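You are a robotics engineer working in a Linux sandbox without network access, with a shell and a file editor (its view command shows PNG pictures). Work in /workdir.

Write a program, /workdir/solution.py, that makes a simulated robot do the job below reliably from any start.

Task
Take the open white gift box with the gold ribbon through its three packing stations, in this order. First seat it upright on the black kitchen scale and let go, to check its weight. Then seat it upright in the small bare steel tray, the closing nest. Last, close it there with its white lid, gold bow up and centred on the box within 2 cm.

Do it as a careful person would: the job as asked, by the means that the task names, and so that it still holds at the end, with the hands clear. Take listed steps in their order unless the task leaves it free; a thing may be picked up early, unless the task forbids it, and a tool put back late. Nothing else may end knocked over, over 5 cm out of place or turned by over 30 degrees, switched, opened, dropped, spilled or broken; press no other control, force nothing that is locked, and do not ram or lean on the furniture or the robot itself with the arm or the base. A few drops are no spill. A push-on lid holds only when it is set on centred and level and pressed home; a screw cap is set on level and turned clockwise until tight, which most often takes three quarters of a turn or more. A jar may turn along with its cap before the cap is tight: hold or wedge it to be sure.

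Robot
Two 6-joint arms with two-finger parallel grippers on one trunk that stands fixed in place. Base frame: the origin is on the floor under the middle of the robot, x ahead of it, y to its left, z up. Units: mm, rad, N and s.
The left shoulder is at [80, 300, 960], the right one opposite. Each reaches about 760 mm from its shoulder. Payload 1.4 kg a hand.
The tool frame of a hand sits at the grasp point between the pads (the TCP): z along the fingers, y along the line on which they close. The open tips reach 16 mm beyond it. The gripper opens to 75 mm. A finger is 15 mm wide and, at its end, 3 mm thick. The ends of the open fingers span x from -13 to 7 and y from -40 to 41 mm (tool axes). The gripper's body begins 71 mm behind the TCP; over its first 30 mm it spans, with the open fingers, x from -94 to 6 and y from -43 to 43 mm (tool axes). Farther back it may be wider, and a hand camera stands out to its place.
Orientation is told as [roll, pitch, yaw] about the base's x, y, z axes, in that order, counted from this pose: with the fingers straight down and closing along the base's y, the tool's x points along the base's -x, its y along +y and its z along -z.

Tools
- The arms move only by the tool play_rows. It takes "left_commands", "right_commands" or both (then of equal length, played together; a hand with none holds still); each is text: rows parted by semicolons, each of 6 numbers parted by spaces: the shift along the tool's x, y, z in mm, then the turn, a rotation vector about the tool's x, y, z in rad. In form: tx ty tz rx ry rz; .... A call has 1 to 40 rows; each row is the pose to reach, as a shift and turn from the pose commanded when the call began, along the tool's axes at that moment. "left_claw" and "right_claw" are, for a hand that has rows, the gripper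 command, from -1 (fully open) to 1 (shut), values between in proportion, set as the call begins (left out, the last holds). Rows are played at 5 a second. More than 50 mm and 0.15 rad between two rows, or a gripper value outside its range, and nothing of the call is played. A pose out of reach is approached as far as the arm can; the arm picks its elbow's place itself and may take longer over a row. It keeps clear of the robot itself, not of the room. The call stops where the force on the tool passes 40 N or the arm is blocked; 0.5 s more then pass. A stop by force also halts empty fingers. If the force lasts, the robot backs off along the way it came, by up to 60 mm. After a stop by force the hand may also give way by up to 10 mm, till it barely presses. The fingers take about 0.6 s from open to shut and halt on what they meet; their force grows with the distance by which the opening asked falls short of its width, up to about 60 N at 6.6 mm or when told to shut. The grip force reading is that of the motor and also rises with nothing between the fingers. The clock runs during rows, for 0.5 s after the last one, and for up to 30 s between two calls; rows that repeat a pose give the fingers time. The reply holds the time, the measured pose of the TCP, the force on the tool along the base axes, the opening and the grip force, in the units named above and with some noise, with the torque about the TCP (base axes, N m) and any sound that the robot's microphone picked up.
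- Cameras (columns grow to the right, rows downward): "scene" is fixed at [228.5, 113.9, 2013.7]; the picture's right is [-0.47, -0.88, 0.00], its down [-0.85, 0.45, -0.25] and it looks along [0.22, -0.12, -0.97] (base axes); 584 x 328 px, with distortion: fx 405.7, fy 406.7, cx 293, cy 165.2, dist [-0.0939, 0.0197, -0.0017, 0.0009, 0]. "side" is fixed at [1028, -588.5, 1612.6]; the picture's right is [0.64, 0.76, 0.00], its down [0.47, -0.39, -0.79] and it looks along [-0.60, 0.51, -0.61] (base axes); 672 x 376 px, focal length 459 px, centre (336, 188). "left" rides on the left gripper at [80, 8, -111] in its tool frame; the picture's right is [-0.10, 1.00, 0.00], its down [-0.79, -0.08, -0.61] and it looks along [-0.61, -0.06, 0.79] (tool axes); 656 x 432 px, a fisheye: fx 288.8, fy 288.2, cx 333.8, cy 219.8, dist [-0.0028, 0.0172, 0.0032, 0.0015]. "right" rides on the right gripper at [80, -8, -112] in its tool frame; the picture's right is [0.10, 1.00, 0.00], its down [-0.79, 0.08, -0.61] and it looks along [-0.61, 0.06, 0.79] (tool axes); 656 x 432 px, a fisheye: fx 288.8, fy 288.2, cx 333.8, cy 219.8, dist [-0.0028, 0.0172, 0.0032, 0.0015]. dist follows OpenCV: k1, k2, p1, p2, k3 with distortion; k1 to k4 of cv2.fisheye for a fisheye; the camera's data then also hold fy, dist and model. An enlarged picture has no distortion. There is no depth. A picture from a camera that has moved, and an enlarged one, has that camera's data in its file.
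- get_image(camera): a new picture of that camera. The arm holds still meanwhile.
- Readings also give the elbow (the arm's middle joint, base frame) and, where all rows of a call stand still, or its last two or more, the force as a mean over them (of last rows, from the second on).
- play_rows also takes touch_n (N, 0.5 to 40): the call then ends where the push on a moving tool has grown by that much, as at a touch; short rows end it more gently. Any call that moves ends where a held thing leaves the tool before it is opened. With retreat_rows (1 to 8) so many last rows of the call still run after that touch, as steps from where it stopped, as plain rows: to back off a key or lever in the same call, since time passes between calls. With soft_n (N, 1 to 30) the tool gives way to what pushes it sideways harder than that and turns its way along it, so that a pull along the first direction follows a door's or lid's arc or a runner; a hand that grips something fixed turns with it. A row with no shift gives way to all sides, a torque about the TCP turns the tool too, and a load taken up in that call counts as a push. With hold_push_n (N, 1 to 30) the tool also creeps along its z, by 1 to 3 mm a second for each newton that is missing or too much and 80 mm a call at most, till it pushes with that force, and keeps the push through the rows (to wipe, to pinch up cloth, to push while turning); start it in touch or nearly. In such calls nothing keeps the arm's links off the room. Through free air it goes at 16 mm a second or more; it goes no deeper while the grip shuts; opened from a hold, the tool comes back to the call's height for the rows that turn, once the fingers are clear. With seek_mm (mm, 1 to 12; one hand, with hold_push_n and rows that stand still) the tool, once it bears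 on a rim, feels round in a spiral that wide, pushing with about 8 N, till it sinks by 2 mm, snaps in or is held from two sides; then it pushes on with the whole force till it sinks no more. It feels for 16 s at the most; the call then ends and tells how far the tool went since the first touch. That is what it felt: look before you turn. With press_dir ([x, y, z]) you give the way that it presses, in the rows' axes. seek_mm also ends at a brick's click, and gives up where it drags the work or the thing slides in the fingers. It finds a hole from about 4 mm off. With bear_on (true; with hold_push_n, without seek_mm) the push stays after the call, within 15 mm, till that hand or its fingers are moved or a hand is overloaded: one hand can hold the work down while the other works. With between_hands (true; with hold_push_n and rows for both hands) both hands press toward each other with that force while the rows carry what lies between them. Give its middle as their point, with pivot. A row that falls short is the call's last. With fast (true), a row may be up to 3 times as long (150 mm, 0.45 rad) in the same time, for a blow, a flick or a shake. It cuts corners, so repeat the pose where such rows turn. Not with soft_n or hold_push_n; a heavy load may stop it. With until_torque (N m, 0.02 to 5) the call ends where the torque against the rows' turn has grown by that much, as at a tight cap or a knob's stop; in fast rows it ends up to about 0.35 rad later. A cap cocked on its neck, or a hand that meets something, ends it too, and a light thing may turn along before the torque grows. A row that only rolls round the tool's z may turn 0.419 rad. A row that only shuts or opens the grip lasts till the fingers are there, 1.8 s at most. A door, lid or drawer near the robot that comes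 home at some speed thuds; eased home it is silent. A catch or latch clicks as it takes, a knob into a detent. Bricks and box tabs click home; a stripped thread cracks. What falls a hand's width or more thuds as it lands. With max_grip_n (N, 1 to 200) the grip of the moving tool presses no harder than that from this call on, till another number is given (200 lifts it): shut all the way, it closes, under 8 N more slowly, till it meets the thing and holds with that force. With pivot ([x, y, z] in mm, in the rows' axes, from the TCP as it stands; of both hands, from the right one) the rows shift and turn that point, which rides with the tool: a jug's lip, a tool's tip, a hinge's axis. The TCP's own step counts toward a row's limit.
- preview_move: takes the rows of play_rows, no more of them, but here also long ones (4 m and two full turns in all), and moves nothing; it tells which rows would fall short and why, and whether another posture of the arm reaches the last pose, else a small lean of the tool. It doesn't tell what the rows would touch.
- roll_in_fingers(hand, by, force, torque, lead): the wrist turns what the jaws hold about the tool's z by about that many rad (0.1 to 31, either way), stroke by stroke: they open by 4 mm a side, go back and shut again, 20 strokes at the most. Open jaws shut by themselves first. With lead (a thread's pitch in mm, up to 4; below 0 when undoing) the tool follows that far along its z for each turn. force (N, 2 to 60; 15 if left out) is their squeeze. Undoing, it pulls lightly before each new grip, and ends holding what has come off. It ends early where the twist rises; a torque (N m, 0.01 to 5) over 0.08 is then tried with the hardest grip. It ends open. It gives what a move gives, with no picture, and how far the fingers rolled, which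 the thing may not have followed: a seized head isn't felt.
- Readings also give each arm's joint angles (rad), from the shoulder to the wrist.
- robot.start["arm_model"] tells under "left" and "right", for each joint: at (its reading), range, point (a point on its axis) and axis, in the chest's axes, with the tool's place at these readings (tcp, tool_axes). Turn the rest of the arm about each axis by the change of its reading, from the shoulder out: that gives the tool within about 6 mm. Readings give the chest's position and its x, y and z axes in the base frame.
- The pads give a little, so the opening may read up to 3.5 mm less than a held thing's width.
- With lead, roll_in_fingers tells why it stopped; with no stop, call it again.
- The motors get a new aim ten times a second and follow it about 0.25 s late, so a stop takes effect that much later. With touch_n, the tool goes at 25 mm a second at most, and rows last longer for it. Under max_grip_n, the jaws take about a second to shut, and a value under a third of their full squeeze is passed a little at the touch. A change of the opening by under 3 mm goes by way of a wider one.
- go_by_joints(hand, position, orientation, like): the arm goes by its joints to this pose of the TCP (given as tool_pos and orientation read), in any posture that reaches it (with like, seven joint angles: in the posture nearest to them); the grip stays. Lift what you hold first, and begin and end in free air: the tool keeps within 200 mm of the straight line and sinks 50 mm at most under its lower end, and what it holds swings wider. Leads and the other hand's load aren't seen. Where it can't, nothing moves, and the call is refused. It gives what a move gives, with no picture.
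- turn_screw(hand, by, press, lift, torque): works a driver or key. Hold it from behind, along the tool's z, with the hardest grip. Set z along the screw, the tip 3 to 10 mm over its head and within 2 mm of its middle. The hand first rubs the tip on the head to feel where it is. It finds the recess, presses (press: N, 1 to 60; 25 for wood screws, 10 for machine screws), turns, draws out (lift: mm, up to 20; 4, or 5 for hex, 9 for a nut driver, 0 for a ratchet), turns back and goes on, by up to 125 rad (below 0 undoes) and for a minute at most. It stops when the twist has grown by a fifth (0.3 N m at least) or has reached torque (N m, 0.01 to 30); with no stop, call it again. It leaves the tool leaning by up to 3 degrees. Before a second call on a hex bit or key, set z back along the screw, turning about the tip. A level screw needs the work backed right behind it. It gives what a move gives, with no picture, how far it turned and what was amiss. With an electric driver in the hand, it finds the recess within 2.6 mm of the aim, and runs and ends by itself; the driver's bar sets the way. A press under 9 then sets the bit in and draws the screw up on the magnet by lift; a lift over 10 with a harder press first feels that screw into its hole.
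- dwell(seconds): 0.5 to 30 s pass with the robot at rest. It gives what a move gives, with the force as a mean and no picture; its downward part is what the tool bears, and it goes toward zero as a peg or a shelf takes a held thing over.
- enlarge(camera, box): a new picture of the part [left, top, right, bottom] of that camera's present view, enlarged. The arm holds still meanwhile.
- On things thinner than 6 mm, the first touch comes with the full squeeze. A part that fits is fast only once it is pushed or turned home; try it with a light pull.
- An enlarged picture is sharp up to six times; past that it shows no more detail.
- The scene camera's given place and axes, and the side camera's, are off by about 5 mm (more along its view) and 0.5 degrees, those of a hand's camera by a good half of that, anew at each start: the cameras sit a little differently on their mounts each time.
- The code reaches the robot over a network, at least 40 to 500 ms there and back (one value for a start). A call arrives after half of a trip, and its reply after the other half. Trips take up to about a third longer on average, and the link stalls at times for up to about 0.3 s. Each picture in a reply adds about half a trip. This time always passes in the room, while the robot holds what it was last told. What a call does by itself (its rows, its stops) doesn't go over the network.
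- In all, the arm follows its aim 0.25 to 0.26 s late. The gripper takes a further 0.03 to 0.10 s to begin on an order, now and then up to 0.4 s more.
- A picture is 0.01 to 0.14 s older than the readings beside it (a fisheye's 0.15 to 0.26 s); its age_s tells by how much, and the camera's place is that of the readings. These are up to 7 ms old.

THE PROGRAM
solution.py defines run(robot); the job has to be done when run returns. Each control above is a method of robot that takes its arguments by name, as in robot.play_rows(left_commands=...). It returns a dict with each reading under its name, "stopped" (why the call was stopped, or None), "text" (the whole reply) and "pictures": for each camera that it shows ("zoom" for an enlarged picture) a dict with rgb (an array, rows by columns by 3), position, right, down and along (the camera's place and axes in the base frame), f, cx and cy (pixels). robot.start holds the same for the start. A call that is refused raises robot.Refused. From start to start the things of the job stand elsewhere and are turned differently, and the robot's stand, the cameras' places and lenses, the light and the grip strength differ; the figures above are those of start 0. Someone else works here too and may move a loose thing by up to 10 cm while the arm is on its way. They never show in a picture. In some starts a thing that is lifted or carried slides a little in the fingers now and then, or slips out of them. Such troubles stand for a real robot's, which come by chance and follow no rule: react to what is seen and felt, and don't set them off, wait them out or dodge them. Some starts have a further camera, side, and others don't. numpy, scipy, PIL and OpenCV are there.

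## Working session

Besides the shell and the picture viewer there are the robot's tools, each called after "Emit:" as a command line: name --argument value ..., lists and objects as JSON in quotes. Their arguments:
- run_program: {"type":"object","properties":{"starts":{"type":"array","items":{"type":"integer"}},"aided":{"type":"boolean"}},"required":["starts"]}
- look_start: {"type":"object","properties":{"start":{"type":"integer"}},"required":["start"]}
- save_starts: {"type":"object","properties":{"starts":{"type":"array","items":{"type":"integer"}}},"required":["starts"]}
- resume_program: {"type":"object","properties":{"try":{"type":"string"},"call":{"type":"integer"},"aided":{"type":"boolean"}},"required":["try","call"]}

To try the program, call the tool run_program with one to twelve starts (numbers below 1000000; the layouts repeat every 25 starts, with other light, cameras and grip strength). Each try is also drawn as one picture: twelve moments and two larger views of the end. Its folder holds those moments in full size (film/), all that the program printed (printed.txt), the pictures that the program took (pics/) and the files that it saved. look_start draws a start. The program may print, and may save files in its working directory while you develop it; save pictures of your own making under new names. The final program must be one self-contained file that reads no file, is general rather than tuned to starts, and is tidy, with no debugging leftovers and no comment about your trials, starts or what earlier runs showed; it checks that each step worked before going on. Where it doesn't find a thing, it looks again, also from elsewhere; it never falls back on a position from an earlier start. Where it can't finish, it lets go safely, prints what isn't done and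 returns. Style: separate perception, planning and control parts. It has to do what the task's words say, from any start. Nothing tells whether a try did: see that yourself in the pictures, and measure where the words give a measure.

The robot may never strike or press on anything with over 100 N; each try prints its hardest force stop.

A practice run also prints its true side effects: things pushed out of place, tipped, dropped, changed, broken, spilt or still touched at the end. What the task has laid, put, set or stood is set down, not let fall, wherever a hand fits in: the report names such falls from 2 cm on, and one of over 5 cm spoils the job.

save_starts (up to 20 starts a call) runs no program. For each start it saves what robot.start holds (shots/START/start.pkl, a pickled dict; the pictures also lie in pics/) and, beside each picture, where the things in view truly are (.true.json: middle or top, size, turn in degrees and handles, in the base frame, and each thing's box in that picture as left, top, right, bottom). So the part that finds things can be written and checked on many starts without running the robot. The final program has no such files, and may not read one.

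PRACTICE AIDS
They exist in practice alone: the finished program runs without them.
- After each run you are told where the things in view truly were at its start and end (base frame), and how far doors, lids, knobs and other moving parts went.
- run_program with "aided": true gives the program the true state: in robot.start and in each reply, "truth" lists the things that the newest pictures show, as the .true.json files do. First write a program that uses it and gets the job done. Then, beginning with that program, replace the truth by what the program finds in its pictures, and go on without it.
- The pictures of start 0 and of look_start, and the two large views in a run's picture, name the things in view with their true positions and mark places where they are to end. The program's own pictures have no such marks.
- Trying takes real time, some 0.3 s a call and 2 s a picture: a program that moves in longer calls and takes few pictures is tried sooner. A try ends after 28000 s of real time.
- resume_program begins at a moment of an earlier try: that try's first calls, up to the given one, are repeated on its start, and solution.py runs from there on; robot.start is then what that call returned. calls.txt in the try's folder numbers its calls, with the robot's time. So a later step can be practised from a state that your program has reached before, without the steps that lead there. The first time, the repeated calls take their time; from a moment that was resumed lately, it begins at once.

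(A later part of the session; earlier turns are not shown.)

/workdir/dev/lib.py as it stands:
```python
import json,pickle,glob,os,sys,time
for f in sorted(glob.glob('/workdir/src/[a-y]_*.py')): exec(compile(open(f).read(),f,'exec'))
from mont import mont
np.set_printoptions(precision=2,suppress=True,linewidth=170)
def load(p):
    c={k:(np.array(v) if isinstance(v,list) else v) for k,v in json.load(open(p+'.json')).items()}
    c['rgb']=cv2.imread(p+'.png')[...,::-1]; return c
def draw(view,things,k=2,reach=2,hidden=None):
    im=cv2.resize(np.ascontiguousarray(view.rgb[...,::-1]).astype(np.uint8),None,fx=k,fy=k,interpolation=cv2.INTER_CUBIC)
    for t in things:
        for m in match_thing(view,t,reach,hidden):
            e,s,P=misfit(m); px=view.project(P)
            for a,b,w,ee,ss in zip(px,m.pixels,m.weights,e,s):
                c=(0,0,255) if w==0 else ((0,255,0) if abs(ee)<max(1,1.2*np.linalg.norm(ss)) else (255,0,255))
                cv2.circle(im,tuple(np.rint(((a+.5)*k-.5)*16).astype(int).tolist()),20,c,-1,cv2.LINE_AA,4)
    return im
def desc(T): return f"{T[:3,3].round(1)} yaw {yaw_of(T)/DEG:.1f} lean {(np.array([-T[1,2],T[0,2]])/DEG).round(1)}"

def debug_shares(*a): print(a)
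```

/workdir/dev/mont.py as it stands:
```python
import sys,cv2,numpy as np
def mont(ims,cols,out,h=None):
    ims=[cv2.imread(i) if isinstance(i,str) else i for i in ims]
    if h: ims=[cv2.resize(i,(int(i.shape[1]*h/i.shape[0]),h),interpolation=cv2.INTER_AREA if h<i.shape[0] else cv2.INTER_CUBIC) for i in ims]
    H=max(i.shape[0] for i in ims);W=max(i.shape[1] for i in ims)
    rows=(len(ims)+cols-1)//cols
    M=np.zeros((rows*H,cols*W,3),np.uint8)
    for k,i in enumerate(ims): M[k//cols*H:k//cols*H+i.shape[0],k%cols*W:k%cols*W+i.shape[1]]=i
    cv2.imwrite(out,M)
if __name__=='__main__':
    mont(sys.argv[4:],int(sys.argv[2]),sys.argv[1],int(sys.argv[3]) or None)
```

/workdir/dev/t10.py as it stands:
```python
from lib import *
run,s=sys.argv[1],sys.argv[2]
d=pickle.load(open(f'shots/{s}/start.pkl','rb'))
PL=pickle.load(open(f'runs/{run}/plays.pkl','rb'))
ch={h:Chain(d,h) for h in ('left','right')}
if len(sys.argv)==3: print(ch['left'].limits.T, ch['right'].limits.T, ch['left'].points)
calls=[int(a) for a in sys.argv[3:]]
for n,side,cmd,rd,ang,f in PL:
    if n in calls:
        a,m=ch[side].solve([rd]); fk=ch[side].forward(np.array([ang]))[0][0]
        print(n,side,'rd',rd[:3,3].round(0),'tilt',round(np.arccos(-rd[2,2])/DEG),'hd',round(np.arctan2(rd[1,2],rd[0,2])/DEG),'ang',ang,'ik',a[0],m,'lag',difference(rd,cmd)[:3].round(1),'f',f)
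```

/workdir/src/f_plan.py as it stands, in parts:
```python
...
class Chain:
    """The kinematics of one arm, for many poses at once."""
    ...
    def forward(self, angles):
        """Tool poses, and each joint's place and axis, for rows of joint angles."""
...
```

```bash
cd /workdir; cat > dev/t11.py <<'EOF'
from lib import *
d=pickle.load(open(f'shots/9/start.pkl','rb')); c=Chain(d,'left'); print(c.zero, d['arm_model']['left']['range'])
for e in (-0.3,0,0.1,0.2,0.3,0.4,0.5,0.6,0.7,0.8,1.0,1.2):
    P=c.forward(np.array([[0,0.8,e,0.8,1.57,0]]))[1][0]
    print(e,round(np.linalg.norm(P[3]-P[1]),1))
EOF
python3 dev/t11.py; grep -v 'confirm .* True' runs/012_start11/debug.txt | grep -v 'stops so far' | sed -n '1,75p' | cut -c1-215
```

```text
[-0.    0.14  2.06  0.93  1.57 -0.  ] [[-2.58309, 3.01942], [-1.53589, 2.05949], [0.0, 0.0], [0.03491, 3.05433], [-1.53589, 1.53589], [0.03491, 3.10669], [-2.05949, 2.05949]]
-0.3 497.5
0 512.5
0.1 514.9
0.2 516.1
0.3 515.9
0.4 514.5
0.5 511.8
0.6 507.8
0.7 502.6
0.8 496.1
1.0 479.4
1.2 457.9
[19] sight right scale True tries 1 [0.81 1.   0.77 0.  ]x1 shift [ 0.2 -7.7 -9.4] twist [-0.7  1.2 -3.4]
[21] sight left box True tries 1 [0.99 0.18 0.   0.  ]x1 shift [ 0.9 -7.3 10.4] twist [ 4.2 -2.1 -5.4]
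[23] sight left box True tries 1 [0.97]x1 shift [ 1.8 -7.8 10.2] twist [ 3.9 -2.7 -5. ]
[25] sight left box True tries 1 [0.9]x1 shift [ 1.3 -6.5 11.4] twist [ 3.8 -3.3 -4.9]
[29] at grasp box [567.5 395.2 910. ] y66.3 l[-0. -0.] off [ 94.5 279.2 -18. ]  | T ([565.0, 399.0, 958.0], -23.0, 0, 910.0) | lag [-3.  -2.2  0.7] w 75.1 g [ 0. 64. 67.] 45.0
[30] gripped box [567.5 395.2 910. ] y66.3 l[-0. -0.] off [ 94.5 279.2 -18. ]  | T ([563.0, 400.0, 959.0], -23.0, 0, 910.0) | lag [-0.5 -1.3  1.7] w 2.6 g [-1. 64. 66.] 44.7
[33] watch box [563.5 396.9 963.7] y66.1 l[0.5 0.3] off [ 98.6 281.3  36.7] [0.98 0.9  1.   0.76]x1 | T ([561.0, 400.0, 1011.0], -23.0, 1, 962.0) | lag [-1.4 -1.6 -1.8] w 2.6 g [ 0. 59. 67.] 44.2
[35] STOPPED stopped in row 3 (left hand): the arm was blocked; the commanded pose is now the measured one
[42] TROUBLE the left arm ended a move early: stopped in row 3 (left hand): the arm was blocked; the commanded pose is now the measured one 
[50] sight right scale True tries 1 [0.87 1.   0.73 0.  ]x1 shift [-0.1 -7.2 -8.4] twist [-0.5  1.4 -3.3]
[52] sight left box True tries 1 [0.99 0.32 0.   0.  ]x1 shift [ 2.  -7.4 10. ] twist [ 4.3 -2.4 -5.5]
[54] sight left box True tries 1 [0.96]x1 shift [ 1.9 -7.8  9.7] twist [ 3.8 -2.6 -5. ]
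[56] sight left box True tries 1 [0.95]x1 shift [ 1.1 -6.8 11.7] twist [ 3.6 -3.5 -5. ]
[57] at grasp box [572.5 393.1 910. ] y65.9 l[-0. -0.] off [ 90.1 277.7 -18. ]  | T ([570.0, 397.0, 958.0], -24.0, 0, 910.0) | lag [-1.5 -1.1  5.5] w 74.5 g [ 0. 64. 67.] 45.0
[58] gripped box [572.5 393.1 910. ] y65.9 l[-0. -0.] off [ 90.1 277.7 -18. ]  | T ([568.0, 398.0, 959.0], -24.0, 0, 910.0) | lag [ 0.1 -0.8  3.2] w 2.6 g [-1. 65. 66.] 44.8
[61] watch box [565.2 395.7 962. ] y65.0 l[1.5 0.8] off [ 98.8 281.8  36.7] [0.95 0.94 1.   0.98]x1 | T ([563.0, 397.0, 1009.0], -24.0, 2, 959.0) | lag [-3.  -1.2 -1.3] w 2.6 g [-1. 60. 64.] 43.1
[70] TROUBLE the left arm ended a move early: out of reach 
[72] confirm box False [0.35, 0.4] [565.2 395.7 962. ] y65.0 l[1.5 0.8]
[80] sight right scale True tries 1 [0.89 1.   0.76 0.  ]x1 shift [-0.2 -7.1 -8.2] twist [-0.5  1.5 -3.2]
[82] sight left box True tries 1 [0.98 0.2  0.   0.  ]x1 shift [ 1.9 -8.9 11.9] twist [ 4.5 -2.4 -5.4]
[84] sight left box True tries 1 [0.99]x1 shift [ 1.5 -8.2 10.6] twist [ 3.8 -2.6 -5. ]
[86] sight left box True tries 1 [0.95]x1 shift [ 1.  -7.4 12.3] twist [ 3.7 -3.2 -4.9]
[86] at grasp box [582.4 384.2 910. ] y65.3 l[-0. -0.] off [ 81.  269.8 -18. ]  | T ([580.0, 388.0, 958.0], -24.0, 0, 910.0) | lag [ 6.  -5.8 15.6] w 74.8 g [ 0. 64. 67.] 45.0
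[87] gripped box [582.4 384.2 910. ] y65.3 l[-0. -0.] off [ 81.  269.8 -18. ]  | T ([584.0, 386.0, 961.0], -25.0, 2, 910.0) | lag [ 5.4 -5.6 10.3] w 2.6 g [-2. 57. 86.] 47.1
[90] watch box [582.9 385.6 965.9] y64.6 l[ 1.6 -2.5] off [ 81.7 272.4  42.5] [1.   0.94 1.   0.86]x1 | T ([578.0, 387.0, 1013.0], -25.0, 2, 962.0) | lag [ 1.1 -4.7  7.2] w 2.6 g [-2. 59. 82.] 43.4
[99] TROUBLE the left arm ended a move early: out of reach 
[101] confirm box False [0.0, 0.0] [582.9 385.6 965.9] y64.6 l[ 1.6 -2.5]
[113] sight right tray True tries 1 [0.92 0.25 0.92 0.67]x1 shift [-0.9 -5.7 -4.8] twist [-1.2 -0.2 -2.4]
[115] sight left box True tries 1 [0.97 0.7  0.98 0.33]x1 shift [-10.2  -9.6  19.7] twist [ 0.2 -5.8 -2.6]
[117] sight left box True tries 1 [0.93]x1 shift [-10.7  -9.1  17.8] twist [ 0.8 -7.1 -2.3]
[119] sight left box True tries 1 [0.97]x1 shift [-10.8  -9.4  20. ] twist [ 0.6 -6.5 -1.9]
[121] at grasp box [623.9 145.4 928. ] y-0.5 l[-0. -0.] off [ 48.4 214.   14. ]  | T ([623.0, 147.0, 976.0], -90.0, 0, 928.0) | lag [ -1.8  -0.5 -21.3] w 75.1 g [ 0. 64. 77.] 60.0
[122] gripped box [623.9 145.4 928. ] y-0.5 l[-0. -0.] off [ 48.4 214.   14. ]  | T ([623.0, 151.0, 977.0], -90.0, 0, 928.0) | lag [ -2.1  -0.8 -21.8] w 2.6 g [ 2. 65. 71.] 59.8
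[125] watch box [621.9 149.9 959.3] y-0.4 l[0.7 1. ] off [ 46.8 218.7  47.2] [1.   0.95 1.   0.99]x1 | T ([622.0, 152.0, 1007.0], -90.0, 1, 957.0) | lag [ -3.5  -1.  -29.9] w 2.6 g [ 1. 61. 71.] 59.7
[133] TROUBLE the left arm ended a move early: out of reach 
[141] sight right tray True tries 1 [0.92 0.09 0.92 0.95]x1 shift [-0.9 -8.1 -4. ] twist [-1.6 -0.3 -2. ]
[143] sight left box True tries 1 [0.86 0.   1.   0.55]x1 shift [-12.7  -8.7  25.6] twist [ 0.2 -6.2 -1.7]
[145] sight left box True tries 1 [0.93]x1 shift [-14.3  -8.7  20.6] twist [ 1.1 -7.6 -2.7]
[147] sight left box True tries 1 [0.98]x1 shift [-14.   -9.3  25.4] twist [ 0.9 -7.7 -2.3]
[148] at grasp box [632.  137.8 931.2] y0.2 l[-0.2 -0.3] off [ 55.2 205.2  17.8]  | T ([632.0, 140.0, 976.0], -89.0, 0, 928.0) | lag [ 3.4 -5.4 16. ] w 74.5 g [ 0. 64. 77.] 60.0
[149] gripped box [632.  137.8 931.2] y0.2 l[-0.2 -0.3] off [ 55.2 205.2  17.8]  | T ([632.0, 141.0, 977.0], -89.0, 0, 928.0) | lag [ 3.  -4.8 12.9] w 2.6 g [ 2. 62. 80.] 60.5
[152] watch box [627.6 141.5 959. ] y0.1 l[1.2 1.2] off [ 51.5 209.3  47.8] [0.98 0.94 1.   0.98]x1 | T ([628.0, 143.0, 1006.0], -90.0, 2, 955.0) | lag [ 0.1 -3.5  3. ] w 2.6 g [ 1. 62. 78.] 60.2
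[161] TROUBLE the left arm ended a move early: out of reach 
[163] confirm box False [0.25, 0.24] [627.6 141.5 959. ] y0.1 l[1.2 1.2]
[175] sight left box False tries 9 [np.float64(0.42), np.float64(0.14), np.float64(0.07), np.float64(0.0), np.float64(0.09), np.float64(0.18), np.float64(0.27), np.float64(0.42), np.float64(0.42)] shift [-14.   -9.3
[175] TROUBLE the left hand does not see the box where it was 
[183] sight left box False tries 9 [np.float64(0.31), np.float64(0.14), np.float64(0.02), np.float64(0.0), np.float64(0.01), np.float64(0.16), np.float64(0.23), np.float64(0.44), np.float64(0.44)] shift [-14.   -9.3
[183] TROUBLE the left hand does not see the box where it was 
[191] sight left box False tries 9 [np.float64(0.28), np.float64(0.18), np.float64(0.06), np.float64(0.27), np.float64(0.23), np.float64(0.39), np.float64(0.17), np.float64(0.4), np.float64(0.4)] shift [-14.   -9.3 
[191] TROUBLE the left hand does not see the box where it was 
[200] sight left box False tries 9 [np.float64(0.41), np.float64(0.19), np.float64(0.04), np.float64(0.26), np.float64(0.16), np.float64(0.41), np.float64(0.31), np.float64(0.41), np.float64(0.41)] shift [-14.   -9.
[200] TROUBLE the left hand does not see the box where it was 
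[209] sight left box False tries 9 [np.float64(0.33), np.float64(0.14), np.float64(0.04), np.float64(0.0), np.float64(0.21), np.float64(0.44), np.float64(0.28), np.float64(0.44), np.float64(0.44)] shift [-14.   -9.3
[209] TROUBLE the left hand does not see the box where it was 
[209] real time 786
```

```bash
cd /workdir; python3 dev/t10.py 012_start11 11 $(seq 20 42) $(seq 59 66) $(seq 88 94) $(seq 114 128) $(seq 150 160) | sed 's/ik \[[^]]*\]//' | cut -c1-170; sed -n '30,40p' runs/012_start11/calls.txt | cut -c1-300
```

```text
20 left rd [ 476.  349. 1081.] tilt 45 hd 66 ang [0.08 0.42 0.99 1.41 2.3  1.12]  [0.12] lag [-1.3 -0.8  0.8] f [-3.1, 0.5, -1.9]
22 left rd [ 492.  391. 1020.] tilt 44 hd 72 ang [-0.02  0.49  1.13  1.22  2.28  0.96]  [0.31] lag [-0.3 -1.3  4.1] f [-6.8, 0.5, -3.1]
24 left rd [507. 427. 977.] tilt 43 hd 72 ang [-0.11  0.52  1.26  0.99  2.24  0.86]  [0.54] lag [ 0.2 -1.5  7.9] f [0.9, -1.1, 2.4]
26 left rd [508. 428. 964.] tilt 42 hd 72 ang [-0.12  0.53  1.28  0.96  2.22  0.85]  [0.57] lag [ 0.3 -1.2  5.7] f [0.1, -0.8, 0.7]
27 left rd [508. 428. 964.] tilt 42 hd 72 ang [-0.12  0.53  1.28  0.96  2.22  0.85]  [0.57] lag [ 0.5 -0.9  3.7] f [-1.5, -0.3, 0.5]
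28 left rd [505. 427. 964.] tilt 41 hd 73 ang [-0.12  0.54  1.27  0.99  2.22  0.86]  [0.55] lag [-2.1 -1.2  2. ] f [-6.2, -1.1, -2.2]
29 left rd [507. 426. 964.] tilt 42 hd 72 ang [-0.12  0.54  1.27  0.98  2.22  0.86]  [0.55] lag [-3.  -2.2  0.7] f [-3.9, 0.8, 0.2]
30 left rd [509. 427. 965.] tilt 42 hd 72 ang [-0.12  0.54  1.27  0.97  2.22  0.86]  [0.56] lag [-0.5 -1.3  1.7] f [-0.5, 0.4, 0.8]
31 left rd [ 508.  427. 1020.] tilt 42 hd 73 ang [-0.12  0.59  0.97  1.24  2.22  0.86]  [0.3] lag [-1.4 -1.6 -1.8] f [-8.0, 1.2, -5.8]
34 left rd [ 622.  217. 1010.] tilt 39 hd 8 ang [0.2  0.9  0.49 1.1  1.78 0.07]  [0.1] lag [-6.7  4.7 -9. ] f [-6.2, 1.6, -2.5]
35 left rd [ 630.  214. 1048.] tilt 44 hd 6 ang [0.2  0.95 0.28 1.16 1.78 0.07]  [-0.11] lag [0. 0. 0.] f [-2.3, -0.2, -1.0]
36 left rd [ 510.  421. 1016.] tilt 41 hd 73 ang [-0.11  0.6   0.96  1.25  2.21  0.87]  [0.28] lag [-2.3 -4.3 -2. ] f [-11.2, 0.3, -6.1]
37 left rd [516. 426. 965.] tilt 42 hd 72 ang [-0.11  0.56  1.23  0.99  2.22  0.87]  [0.55] lag [ 3.6 -0.2  7.5] f [5.3, -0.7, 3.8]
38 left rd [516. 425. 966.] tilt 42 hd 72 ang [-0.11  0.57  1.23  0.99  2.22  0.87]  [0.55] lag [ 0.5 -0.6  0.3] f [1.4, -0.8, 1.0]
39 left rd [516. 425. 965.] tilt 42 hd 72 ang [-0.11  0.57  1.23  0.99  2.22  0.87]  [0.55] lag [ 0.5 -0.3  0.2] f [0.9, -0.4, 1.3]
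40 left rd [ 501.  393. 1023.] tilt 41 hd 72 ang [-0.04  0.56  0.99  1.3   2.24  0.95]  [0.24] lag [-0.2  0.2 -7.3] f [-0.4, 1.0, -1.9]
41 left rd [ 502.  394. 1083.] tilt 46 hd 65 ang [-0.03  0.47  0.92  1.3   2.27  0.95]  [0.24] lag [ 0.5  1.  -7. ] f [4.1, 0.7, 1.8]
42 left rd [ 235.  421. 1092.] tilt 25 hd 36 ang [-0.6  -0.35  1.67  1.39  1.58  0.01]  [0.15] lag [2.5 0.3 1.7] f [0.0, -1.1, -0.8]
59 left rd [ 510.  425. 1015.] tilt 41 hd 73 ang [-0.11  0.61  0.96  1.24  2.22  0.85]  [0.29] lag [-3.  -1.2 -1.3] f [-6.9, -0.4, -3.4]
62 left rd [619. 217. 995.] tilt 36 hd 8 ang [0.2  0.98 0.38 1.18 1.77 0.08]  [-0.02] lag [ -8.8   4.1 -20.5] f [0.0, 0.4, -1.0]
63 left rd [ 623.  216. 1005.] tilt 38 hd 7 ang [0.2  1.01 0.3  1.21 1.77 0.08]  [-0.11] lag [0. 0. 0.] f [5.3, 0.1, -1.0]
64 left rd [ 519.  416. 1022.] tilt 40 hd 69 ang [-0.1   0.62  0.91  1.26  2.18  0.88]  [0.28] lag [ 2.8 -7.4  8. ] f [-6.1, -1.2, -4.1]
65 left rd [524. 419. 966.] tilt 41 hd 69 ang [-0.11  0.58  1.19  0.99  2.19  0.88]  [0.54] lag [ 7.7 -4.3 12. ] f [9.8, -0.1, 4.6]
66 left rd [525. 417. 966.] tilt 40 hd 69 ang [-0.1   0.58  1.19  0.99  2.19  0.88]  [0.54] lag [ 1.1 -2.5  0. ] f [-1.6, 0.0, -1.9]
88 left rd [ 524.  414. 1034.] tilt 43 hd 69 ang [-0.08  0.62  0.87  1.26  2.23  0.87]  [0.27] lag [ 1.1 -4.7  7.2] f [-6.6, 0.3, -5.1]
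91 left rd [ 624.  214. 1053.] tilt 44 hd 5 ang [0.2  0.94 0.27 1.19 1.77 0.07]  [-0.15] lag [-2.2  0.6 21.9] f [-2.5, 0.9, 0.7]
92 left rd [ 625.  214. 1049.] tilt 43 hd 5 ang [0.2  0.94 0.28 1.18 1.77 0.07]  [-0.13] lag [0. 0. 0.] f [-2.8, 0.7, -0.1]
93 left rd [ 622.  214. 1021.] tilt 39 hd 6 ang [0.2  0.99 0.28 1.21 1.77 0.07]  [-0.12] lag [0. 0. 0.] f [3.5, -0.4, -1.4]
94 left rd [ 628.  211. 1025.] tilt 46 hd 4 ang [0.21 0.72 0.83 0.81 1.77 0.07]  [0.43] lag [0. 0. 0.] f [-11.2, 3.1, -3.9]
114 left rd [ 529.  218. 1065.] tilt 55 hd 4 ang [0.26 0.15 1.58 0.48 1.84 0.06]  [1.06] lag [ 0.3  0.9 -7.7] f [4.6, -2.4, 4.9]
116 left rd [ 580.  218. 1016.] tilt 51 hd 0 ang [0.2  0.38 1.45 0.43 1.72 0.07]  [1.05] lag [ -6.6  -0.9 -14.6] f [-8.7, 1.2, -3.6]
118 left rd [629. 216. 991.] tilt 50 hd 1 ang [0.18 0.59 1.22 0.46 1.72 0.07]  [0.82] lag [ -6.1  -2.2 -13.7] f [-10.6, 1.5, -3.5]
120 left rd [638. 219. 984.] tilt 53 hd 0 ang [0.17 0.59 1.28 0.35 1.72 0.07]  [0.88] lag [ -3.7  -1.4 -15. ] f [4.0, -0.6, 1.5]
121 left rd [637. 220. 979.] tilt 53 hd 0 ang [0.17 0.59 1.31 0.33 1.72 0.07]  [0.9] lag [ -1.8  -0.5 -21.3] f [5.8, -1.9, 0.6]
122 left rd [637. 219. 979.] tilt 53 hd 0 ang [0.17 0.59 1.31 0.33 1.71 0.07]  [0.91] lag [ -2.1  -0.8 -21.8] f [4.8, -0.9, 1.0]
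123 left rd [ 635.  219. 1011.] tilt 52 hd 0 ang [0.17 0.6  1.15 0.49 1.71 0.07]  [0.76] lag [ -3.5  -1.  -29.9] f [-3.0, 0.7, -3.8]
126 left rd [ 593.   25. 1012.] tilt 49 hd 3 ang [0.58 1.03 0.31 1.06 2.03 0.37]  [-0.14] lag [0. 0. 0.] f [2.7, -1.6, -0.8]
127 left rd [ 635.  212. 1007.] tilt 54 hd 0 ang [0.19 0.58 1.21 0.42 1.72 0.1 ]  [0.82] lag [-1.2 -3.4 -6. ] f [6.5, -1.5, 0.2]
128 left rd [640. 211. 984.] tilt 56 hd -1 ang [0.18 0.57 1.33 0.27 1.71 0.1 ]  [0.94] lag [ 3.6 -4.1 13.8] f [3.3, -2.3, 2.9]
150 left rd [ 644.  211. 1013.] tilt 51 hd 2 ang [0.19 0.67 1.02 0.57 1.74 0.08]  [0.62] lag [ 0.1 -3.5  3. ] f [-11.9, 2.3, -6.0]
153 left rd [ 601.    8. 1031.] tilt 54 hd 2 ang [0.6  1.04 0.27 0.99 2.07 0.4 ]  [-0.12] lag [ 1.1  3.1 12.6] f [-1.4, 1.0, -1.0]
154 left rd [ 601.    7. 1042.] tilt 55 hd 1 ang [0.6  1.01 0.29 0.97 2.07 0.4 ]  [-0.11] lag [0. 0. 0.] f [-3.1, 3.3, 0.3]
155 left rd [ 599.    8. 1011.] tilt 52 hd 4 ang [0.6  1.07 0.27 1.01 2.08 0.4 ]  [-0.14] lag [0. 0. 0.] f [3.4, -1.3, -2.3]
156 left rd [599.   6. 989.] tilt 56 hd 2 ang [0.61 0.81 0.89 0.57 2.08 0.41]  [0.49] lag [ 0.6 -2.8 30.5] f [-7.3, 4.8, -0.7]
157 left rd [601.   5. 992.] tilt 56 hd 2 ang [0.61 0.82 0.88 0.57 2.09 0.41]  [0.48] lag [ 1.8 -1.9  3.2] f [13.4, -8.9, 1.8]
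158 left rd [603.   3. 996.] tilt 57 hd 1 ang [0.61 0.81 0.88 0.55 2.09 0.42]  [0.48] lag [ 3.9 -3.5  7.1] f [4.9, -3.2, 0.8]
159 left rd [ 560.   -0. 1054.] tilt 59 hd 0 ang [0.66 0.64 0.98 0.61 2.13 0.46]  [0.58] lag [ 2.8 -2.5  6.3] f [-3.3, 5.0, -4.5]
160 left rd [ 559.   -0. 1111.] tilt 62 hd -1 ang [0.67 0.65 0.76 0.75 2.13 0.46]  [0.35] lag [-1.6 -0.2 20.6] f [6.8, -6.2, 5.6]
30 40.7 s play_rows
31 42.4 s play_rows
32 42.6 s enlarge
33 42.9 s enlarge
34 48.4 s play_rows
35 50.0 s play_rows
36 56.1 s play_rows
37 59.0 s play_rows
38 60.1 s play_rows
39 62.0 s play_rows
40 64.1 s play_rows
```

```bash
cd /workdir; show(){ grep -v 'confirm .* True' runs/$1/debug.txt | grep -v 'stops so far' | awk -v a=$2 -v b=$3 '{n=substr($1,2)+0; if(n>=a&&n<=b)print}' | sed 's/  */ /g; s/watch //' | cut -c1-200; }; declare -f show > dev/show.sh; echo 13; show 012_start13 25 83; echo 16; grep -n TROUBLE runs/012_start16/debug.txt;  show 012_start16 110 200
```

```text
13
[25] sight left box True tries 1 [0.96]x1 shift [-8. -0.9 1.1] twist [-0.1 0.4 -2.5]
[29] at grasp box [597.2 388.3 910. ] y40.7 l[ 0. -0.] off [ 86.6 247.3 -18. ] | T ([606.0, 390.0, 958.0], 41.0, 0, 910.0) | lag [-1. -1.7 3.4] w 75.0 g [ 0. 64. 67.] 45.0
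[30] gripped box [597.2 388.3 910. ] y40.7 l[ 0. -0.] off [ 86.6 247.3 -18. ] | T ([607.0, 388.0, 959.0], 41.0, 0, 910.0) | lag [-0.8 -1.2 3.8] w 2.5 g [-0. 64. 67.] 44.7
[33] box [595.3 386.6 963.2] y40.7 l[-0.2 1.1] off [ 84.6 246. 36.9] [0.96 0.92 0.87 0.97]x1 | T ([605.0, 388.0, 1012.0], 41.0, 1, 962.0) | lag [-3. -1.2 -0.9] w 2.5 g [ 0. 66. 67.] 45.1
[37] box [564.9 199.9 953.3] y0.4 l[0.5 0.9] off [ 4.4 2.9 26.9] [0.97 0.95 0.66 0.8 ]x1 | T ([575.0, 200.0, 1001.0], 0.0, 1, 951.0) | lag [-2.5 -0.1 -5.7] w 2.5 g [ 1. 65. 67.] 44.8
[40] box [568.3 195.9 936.5] y-0.0 l[-0.1 0.2] off [0.9 2.9 8.9] [0.97 0.97 1. 0.74]x1 | T ([578.0, 197.0, 983.0], 0.0, 0, 934.0) | lag [-2.5 -0.9 -7. ] w 2.5 g [ 1. 66. 66.] 44.8
[43] box [568. 198. 937.7] y-0.3 l[-0.1 0.2] off [ 1.3 1.2 10.1] [0.97 0.97 0.95 0.78]x1 | T ([578.0, 199.0, 983.0], 0.0, 0, 934.0) | lag [-2.9 -0.6 -5.7] w 2.5 g [ 2. 66. 65.] 44.8
[46] box [571.8 198.1 932.5] y-0.3 l[-0.2 -0.9] off [2.6 1.3 5.7] [0.97 0.98 1. 0.8 ]x1 | T ([581.0, 199.0, 978.0], 0.0, 1, 928.0) | lag [-0.4 -0.4 3.2] w 2.5 g [ 2. 66. 64.] 44.9
[49] box [572.7 197.9 947.4] y-0.2 l[-0.4 -1. ] off [ 3.6 1.5 20.9] [0.97 0.96 0.99 0.63]x1 | T ([582.0, 200.0, 992.0], 0.0, 1, 942.0) | lag [-2.1 -1. -3.2] w 2.5 g [ 1. 65. 64.] 45.0
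[52] box [569. 198.7 936.8] y-0.0 l[-0.2 -0.1] off [0.8 0.9 9.1] [0.97 0.97 0.99 0.82]x1 | T ([579.0, 200.0, 982.0], 0.0, 0, 933.0) | lag [-2.8 -0.8 -4.7] w 2.5 g [ 2. 66. 64.] 45.0
[55] box [571.5 198.5 932.9] y-0.0 l[-0.3 -0.8] off [2.4 1. 6.1] [0.97 0.98 0.99 0.68]x1 | T ([581.0, 200.0, 978.0], 0.0, 1, 928.0) | lag [-1. -0.8 4. ] w 2.5 g [ 2. 66. 63.] 45.3
[58] box [570.6 198.6 941.4] y-0.0 l[-0.3 -0.5] off [ 1.6 1. 14.3] [0.97 0.94 1. 0.74]x1 | T ([580.0, 200.0, 986.0], 0.0, 1, 937.0) | lag [-3.2 -0.7 -6.7] w 2.5 g [ 2. 66. 64.] 45.5
[61] box [571.6 199.3 934.1] y-0.0 l[-0.3 -0.8] off [2.7 0.4 7.3] [0.97 0.97 0.98 0.69]x1 | T ([581.0, 201.0, 979.0], 0.0, 1, 929.0) | lag [-2.6 -0. -4.6] w 2.5 g [ 1. 66. 64.] 45.4
[64] box [573.4 199.1 933.1] y-0.1 l[-0.3 -0.8] off [4.3 0.5 6.4] [0.97 0.98 0.99 0.68]x1 | T ([582.0, 201.0, 978.0], 0.0, 1, 928.0) | lag [-0.7 -0.1 4.5] w 2.5 g [ 1. 66. 63.] 46.6
[67] box [574. 199.1 944.6] y0.1 l[-0.3 -0.8] off [ 5.2 0.7 17.8] [0.97 0.95 0.99 0.64]x1 | T ([583.0, 201.0, 989.0], 0.0, 1, 939.0) | lag [-2. -0.8 -3.9] w 2.5 g [ 2. 66. 64.] 46.7
[70] box [568.3 200.7 934.8] y0.0 l[0.2 0.4] off [1.5 1.7 7.4] [0.97 0.98 0.9 0.78]x1 | T ([578.0, 202.0, 980.0], 0.0, 0, 931.0) | lag [-3.4 -0.1 -5.3] w 2.5 g [ 2. 66. 64.] 46.7
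[73] box [573.2 199.9 932.7] y-0.2 l[-0.1 -0.7] off [4. 0.6 5.6] [0.97 0.98 0.96 0.67]x1 | T ([582.0, 201.0, 977.0], 0.0, 1, 928.0) | lag [ 0.5 -0.4 3.5] w 2.5 g [ 2. 66. 63.] 46.9
[76] box [573. 200.1 944.4] y-0.2 l[ 0. -0.7] off [ 3.7 0.7 17.2] [0.97 0.95 1. 0.62]x1 | T ([582.0, 202.0, 989.0], 0.0, 1, 939.0) | lag [-2.9 -0.4 -4.3] w 2.5 g [ 2. 66. 64.] 46.9
[83] TROUBLE the box does not go down onto the scale 
16
66:[172] TROUBLE the lid does not go down onto the box 
[110] gripped lid [ 470.5 -318.3 910. ] y45.9 l[ 0. -0.] off [101. 279.4 -75. ] | T ([467.0, -320.0, 936.0], 47.0, 0, 910.0) | lag [0.6 0.4 3.3] w 16.4 g [-4. -1. 43.] 55.0
[113] lid [ 465.5 -316.4 1048. ] y47.0 l[-1.4 1.4] off [ 94.3 277.9 65.3] [0.93 0.97 0.98 0.95]x1 | T ([463.0, -319.0, 1073.0], 47.0, 0, 1046.0) | lag [-1.9 1.6 -1. ] w 16.4 g [-4. -3. 40.] 56.5
[117] lid [ 514.7 -49.7 1038.8] y62.8 l[0.4 0.2] off [ 2. 6. 54.5] [0.82 0.91 0.95 0.95]x1 | T ([513.0, -51.0, 1064.0], 63.0, 1, 1036.0) | lag [-0.3 -0.2 -6.5] w 16.4 g [-9. -3. 38.] 55.1
[120] lid [ 511.9 -54.1 1018.6] y64.1 l[-0. -0.] off [ 1.4 0.5 33.6] [0.79 0.89 1. 0.91]x1 | T ([510.0, -56.0, 1044.0], 64.0, 1, 1016.0) | lag [-1.6 0.3 -7. ] w 16.4 g [-9. -3. 37.] 55.1
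[123] lid [ 513.9 -53. 1018. ] y64.4 l[-0.1 0.1] off [ 0.8 1.7 33.3] [0.81 0.91 0.92 0.88]x1 | T ([512.0, -55.0, 1043.0], 64.0, 1, 1016.0) | lag [-0.2 1. -7.5] w 16.4 g [-9. -3. 38.] 55.2
[126] lid [ 513.4 -53.2 1018. ] y64.0 l[0.1 0.1] off [ 0.8 1.1 33.2] [0.79 0.92 0.95 0.87]x1 | T ([511.0, -55.0, 1043.0], 64.0, 1, 1016.0) | lag [-0.6 1.1 -8.1] w 16.4 g [-9. -3. 38.] 55.1
[129] lid [ 513.8 -52.5 1014.3] y64.1 l[ 0.8 -1. ] off [ 0.9 1.8 31.2] [0.78 0.93 0.75 0.86]x1 | T ([511.0, -55.0, 1039.0], 64.0, 2, 1010.0) | lag [-0.8 1.1 3.3] w 16.4 g [-9. -3. 37.] 55.1
[132] lid [ 514.2 -52.9 1027.1] y64.0 l[ 0.9 -0.9] off [ 0.2 1.2 44. ] [0.77 0.9 0.9 0.94]x1 | T ([512.0, -55.0, 1052.0], 64.0, 2, 1023.0) | lag [-0.5 0.4 -6.8] w 16.4 g [-9. -3. 37.] 55.4
[135] lid [ 514.7 -53.6 1019.6] y64.2 l[-0.2 -0.2] off [ 1.2 0.9 35. ] [0.79 0.9 0.75 0.94]x1 | T ([512.0, -55.0, 1044.0], 64.0, 1, 1017.0) | lag [ 0.2 0.7 -6.6] w 16.4 g [-9. -3. 37.] 55.4
[138] lid [ 513.7 -54.4 1017.2] y63.9 l[-0.1 0.1] off [ 0.5 0.2 32.4] [0.79 0.9 1. 0.88]x1 | T ([512.0, -56.0, 1042.0], 64.0, 1, 1015.0) | lag [-0.1 1.7 -8.9] w 16.4 g [-8. -3. 38.] 55.4
[141] lid [ 513.9 -53.5 1015. ] y64.1 l[ 0.8 -1.4] off [ 0.8 1.1 32.6] [0.77 0.92 0.95 0.88]x1 | T ([511.0, -56.0, 1040.0], 64.0, 2, 1010.0) | lag [-0.7 1. 4.1] w 16.4 g [-9. -3. 37.] 55.5
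[144] lid [ 513.9 -55.4 1025. ] y64.1 l[ 0.4 -1. ] off [ 1.6 1.4 41.8] [0.82 0.91 1. 0.93]x1 | T ([512.0, -57.0, 1050.0], 64.0, 2, 1021.0) | lag [ 0.1 -0.8 -9.1] w 16.4 g [-9. -3. 38.] 55.7
[147] lid [ 514.2 -53.2 1019.7] y64.0 l[-0.1 -0.2] off [ 0.6 1.3 35. ] [0.79 0.89 0.98 0.93]x1 | T ([512.0, -55.0, 1045.0], 64.0, 1, 1017.0) | lag [ 0.2 1.6 -7.2] w 16.4 g [-9. -3. 37.] 55.7
[150] lid [ 513.4 -53.7 1018.6] y63.7 l[ 0. -0.] off [ 0.3 0.3 33.7] [0.8 0.91 1. 0.92]x1 | T ([511.0, -55.0, 1044.0], 64.0, 1, 1017.0) | lag [ 0.4 0.9 -8.2] w 16.4 g [-9. -3. 38.] 55.7
[153] lid [ 514.8 -53.3 1012.8] y63.7 l[ 0.4 -1.6] off [ 0.7 0.8 30.4] [0.77 0.92 0.18 0.86]x1 | T ([512.0, -55.0, 1037.0], 64.0, 2, 1008.0) | lag [1.1 0.7 0.9] w 16.4 g [-9. -3. 37.] 55.6
[156] lid [ 515.5 -53.5 1028. ] y63.5 l[ 0.1 -1.6] off [ 0.5 1.2 45.6] [0.77 0.91 0.3 0.94]x1 | T ([513.0, -55.0, 1052.0], 64.0, 2, 1023.0) | lag [ 0.6 1.3 -7.2] w 16.4 g [-9. -3. 37.] 55.8
[159] lid [ 515. -53.9 1017.8] y63.9 l[-0. -0.1] off [ 0.9 0.5 33. ] [0.79 0.94 0.22 0.87]x1 | T ([513.0, -55.0, 1042.0], 64.0, 1, 1015.0) | lag [ 0.2 0.8 -8.7] w 16.4 g [-9. -3. 37.] 55.8
[162] lid [ 515.9 -53.2 1014.9] y64.1 l[ 0.7 -1.2] off [ 0.4 1.3 32.1] [0.78 0.94 0.3 0.87]x1 | T ([513.0, -55.0, 1039.0], 64.0, 2, 1010.0) | lag [0.4 1. 3.6] w 16.4 g [-9. -3. 37.] 56.0
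[165] lid [ 516.1 -53.3 1026.3] y64.0 l[ 0.5 -1.3] off [ 0.3 1.6 43.5] [0.78 0.92 0.22 0.93]x1 | T ([514.0, -55.0, 1051.0], 64.0, 2, 1021.0) | lag [ 0.5 1. -8.1] w 16.4 g [-9. -3. 37.] 56.3
[172] TROUBLE the lid does not go down onto the box 
[174] confirm lid False [0.56, 0.78] [ 516.1 -53.3 1026.3] y64.0 l[ 0.5 -1.3]
[182] sight left box True tries 1 [0.88 0.98 1. 0.89]x1 shift [ 3.8 3.6 -6.9] twist [-0. 2.6 1.6]
[184] sight right lid True tries 1 [0.94 0.9 0.39 0.65]x1 shift [-1.8 -0.2 -8.2] twist [-0.6 3.1 -1.3]
[186] sight right lid True tries 1 [0.85]x1 shift [-0.2 0.6 -7.3] twist [ 1. 3. -1.1]
[188] sight right lid True tries 9 [0.66]x9 shift [ 2.6 1.1 -6.5] twist [ 1.4 2.2 -1.1]
[189] at grasp lid [ 471. -324.3 910. ] y46.2 l[ 0. -0.] off [102.8 285.1 -75. ] | T ([468.0, -327.0, 936.0], 46.0, 0, 910.0) | lag [1.1 0.3 4.8] w 75.0 g [-5. -1. 44.] 55.0
[190] gripped lid [ 471. -324.3 910. ] y46.2 l[ 0. -0.] off [102.8 285.1 -75. ] | T ([466.0, -325.0, 936.0], 47.0, 0, 910.0) | lag [0.5 0.6 2.9] w 16.7 g [-5. -0. 44.] 55.1
[193] lid [ 465.8 -321.4 1048.4] y46.9 l[-1.1 1.1] off [ 95.7 283.9 65.2] [0.94 0.98 0.98 0.95]x1 | T ([464.0, -324.0, 1073.0], 47.0, 0, 1047.0) | lag [-1.1 1.9 -0.8] w 16.7 g [-5. -3. 41.] 56.0
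[197] lid [ 515.9 -47.6 1038.3] y62.8 l[0.3 0.7] off [ 3.3 7.2 54.2] [0.82 0.92 0. 0.94]x1 | T ([514.0, -49.0, 1063.0], 63.0, 1, 1035.0) | lag [-0.2 0.3 -7.9] w 16.7 g [-10. -4. 38.] 54.8
[200] lid [ 517. -53.8 1025.4] y63.8 l[-0.1 -0.1] off [ 1.7 1.2 40.7] [0.79 0.92 0.42 0.92]x1 | T ([515.0, -55.0, 1050.0], 64.0, 1, 1023.0) | lag [ 1. 1.1 -7.5] w 16.7 g [-10. -3. 38.] 55.0
```

```bash
cd /workdir; python3 dev/mont.py v/m.png 2 560 runs/012_start13/fit_045.jpg runs/012_start13/fit_046.jpg runs/012_start16/fit_140.jpg runs/012_start16/fit_141.jpg; python3 - <<'EOF'
import json,glob
for t in json.load(open(glob.glob('/workdir/shots/0/pics/*scene*.true.json')[0]))['things']:
    if t['name'] in('gift box','box lid','drip tray','kitchen scale','kitchen scale pan'): print(t)
EOF
```

```text
{'name': 'gift box', 'centre': [603.0, 342.0, 958.0], 'size': [131.0, 131.0, 97.0], 'yaw': 44.0, 'tilt': 0, 'foot_top_z': [910.0, 1007.0], 'box': [120, 145, 193, 211]}
{'name': 'kitchen scale pan', 'top': [528.0, 150.0, 928.0], 'size': [146.0, 140.0], 'yaw': -90.0}
{'name': 'drip tray', 'top': [497.0, -140.0, 912.0], 'size': [180.0, 128.0], 'yaw': -176.0}
{'name': 'box lid', 'centre': [489.0, -341.0, 936.0], 'size': [139.0, 139.0, 52.0], 'yaw': -155.0, 'tilt': 0, 'foot_top_z': [910.0, 962.0], 'box': [361, 76, 428, 141]}
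{'name': 'kitchen scale', 'centre': [510.0, 150.0, 919.0], 'size': [170.0, 220.0, 18.0], 'yaw': -90.0, 'tilt': 0, 'foot_top_z': [910.0, 928.0], 'box': [196, 134, 281, 227]}
{'name': 'drip tray', 'centre': [497.0, -137.0, 915.0], 'size': [200.0, 140.0, 11.0], 'yaw': -176.0, 'tilt': 0, 'foot_top_z': [910.0, 921.0], 'box': [293, 99, 370, 178]}
```

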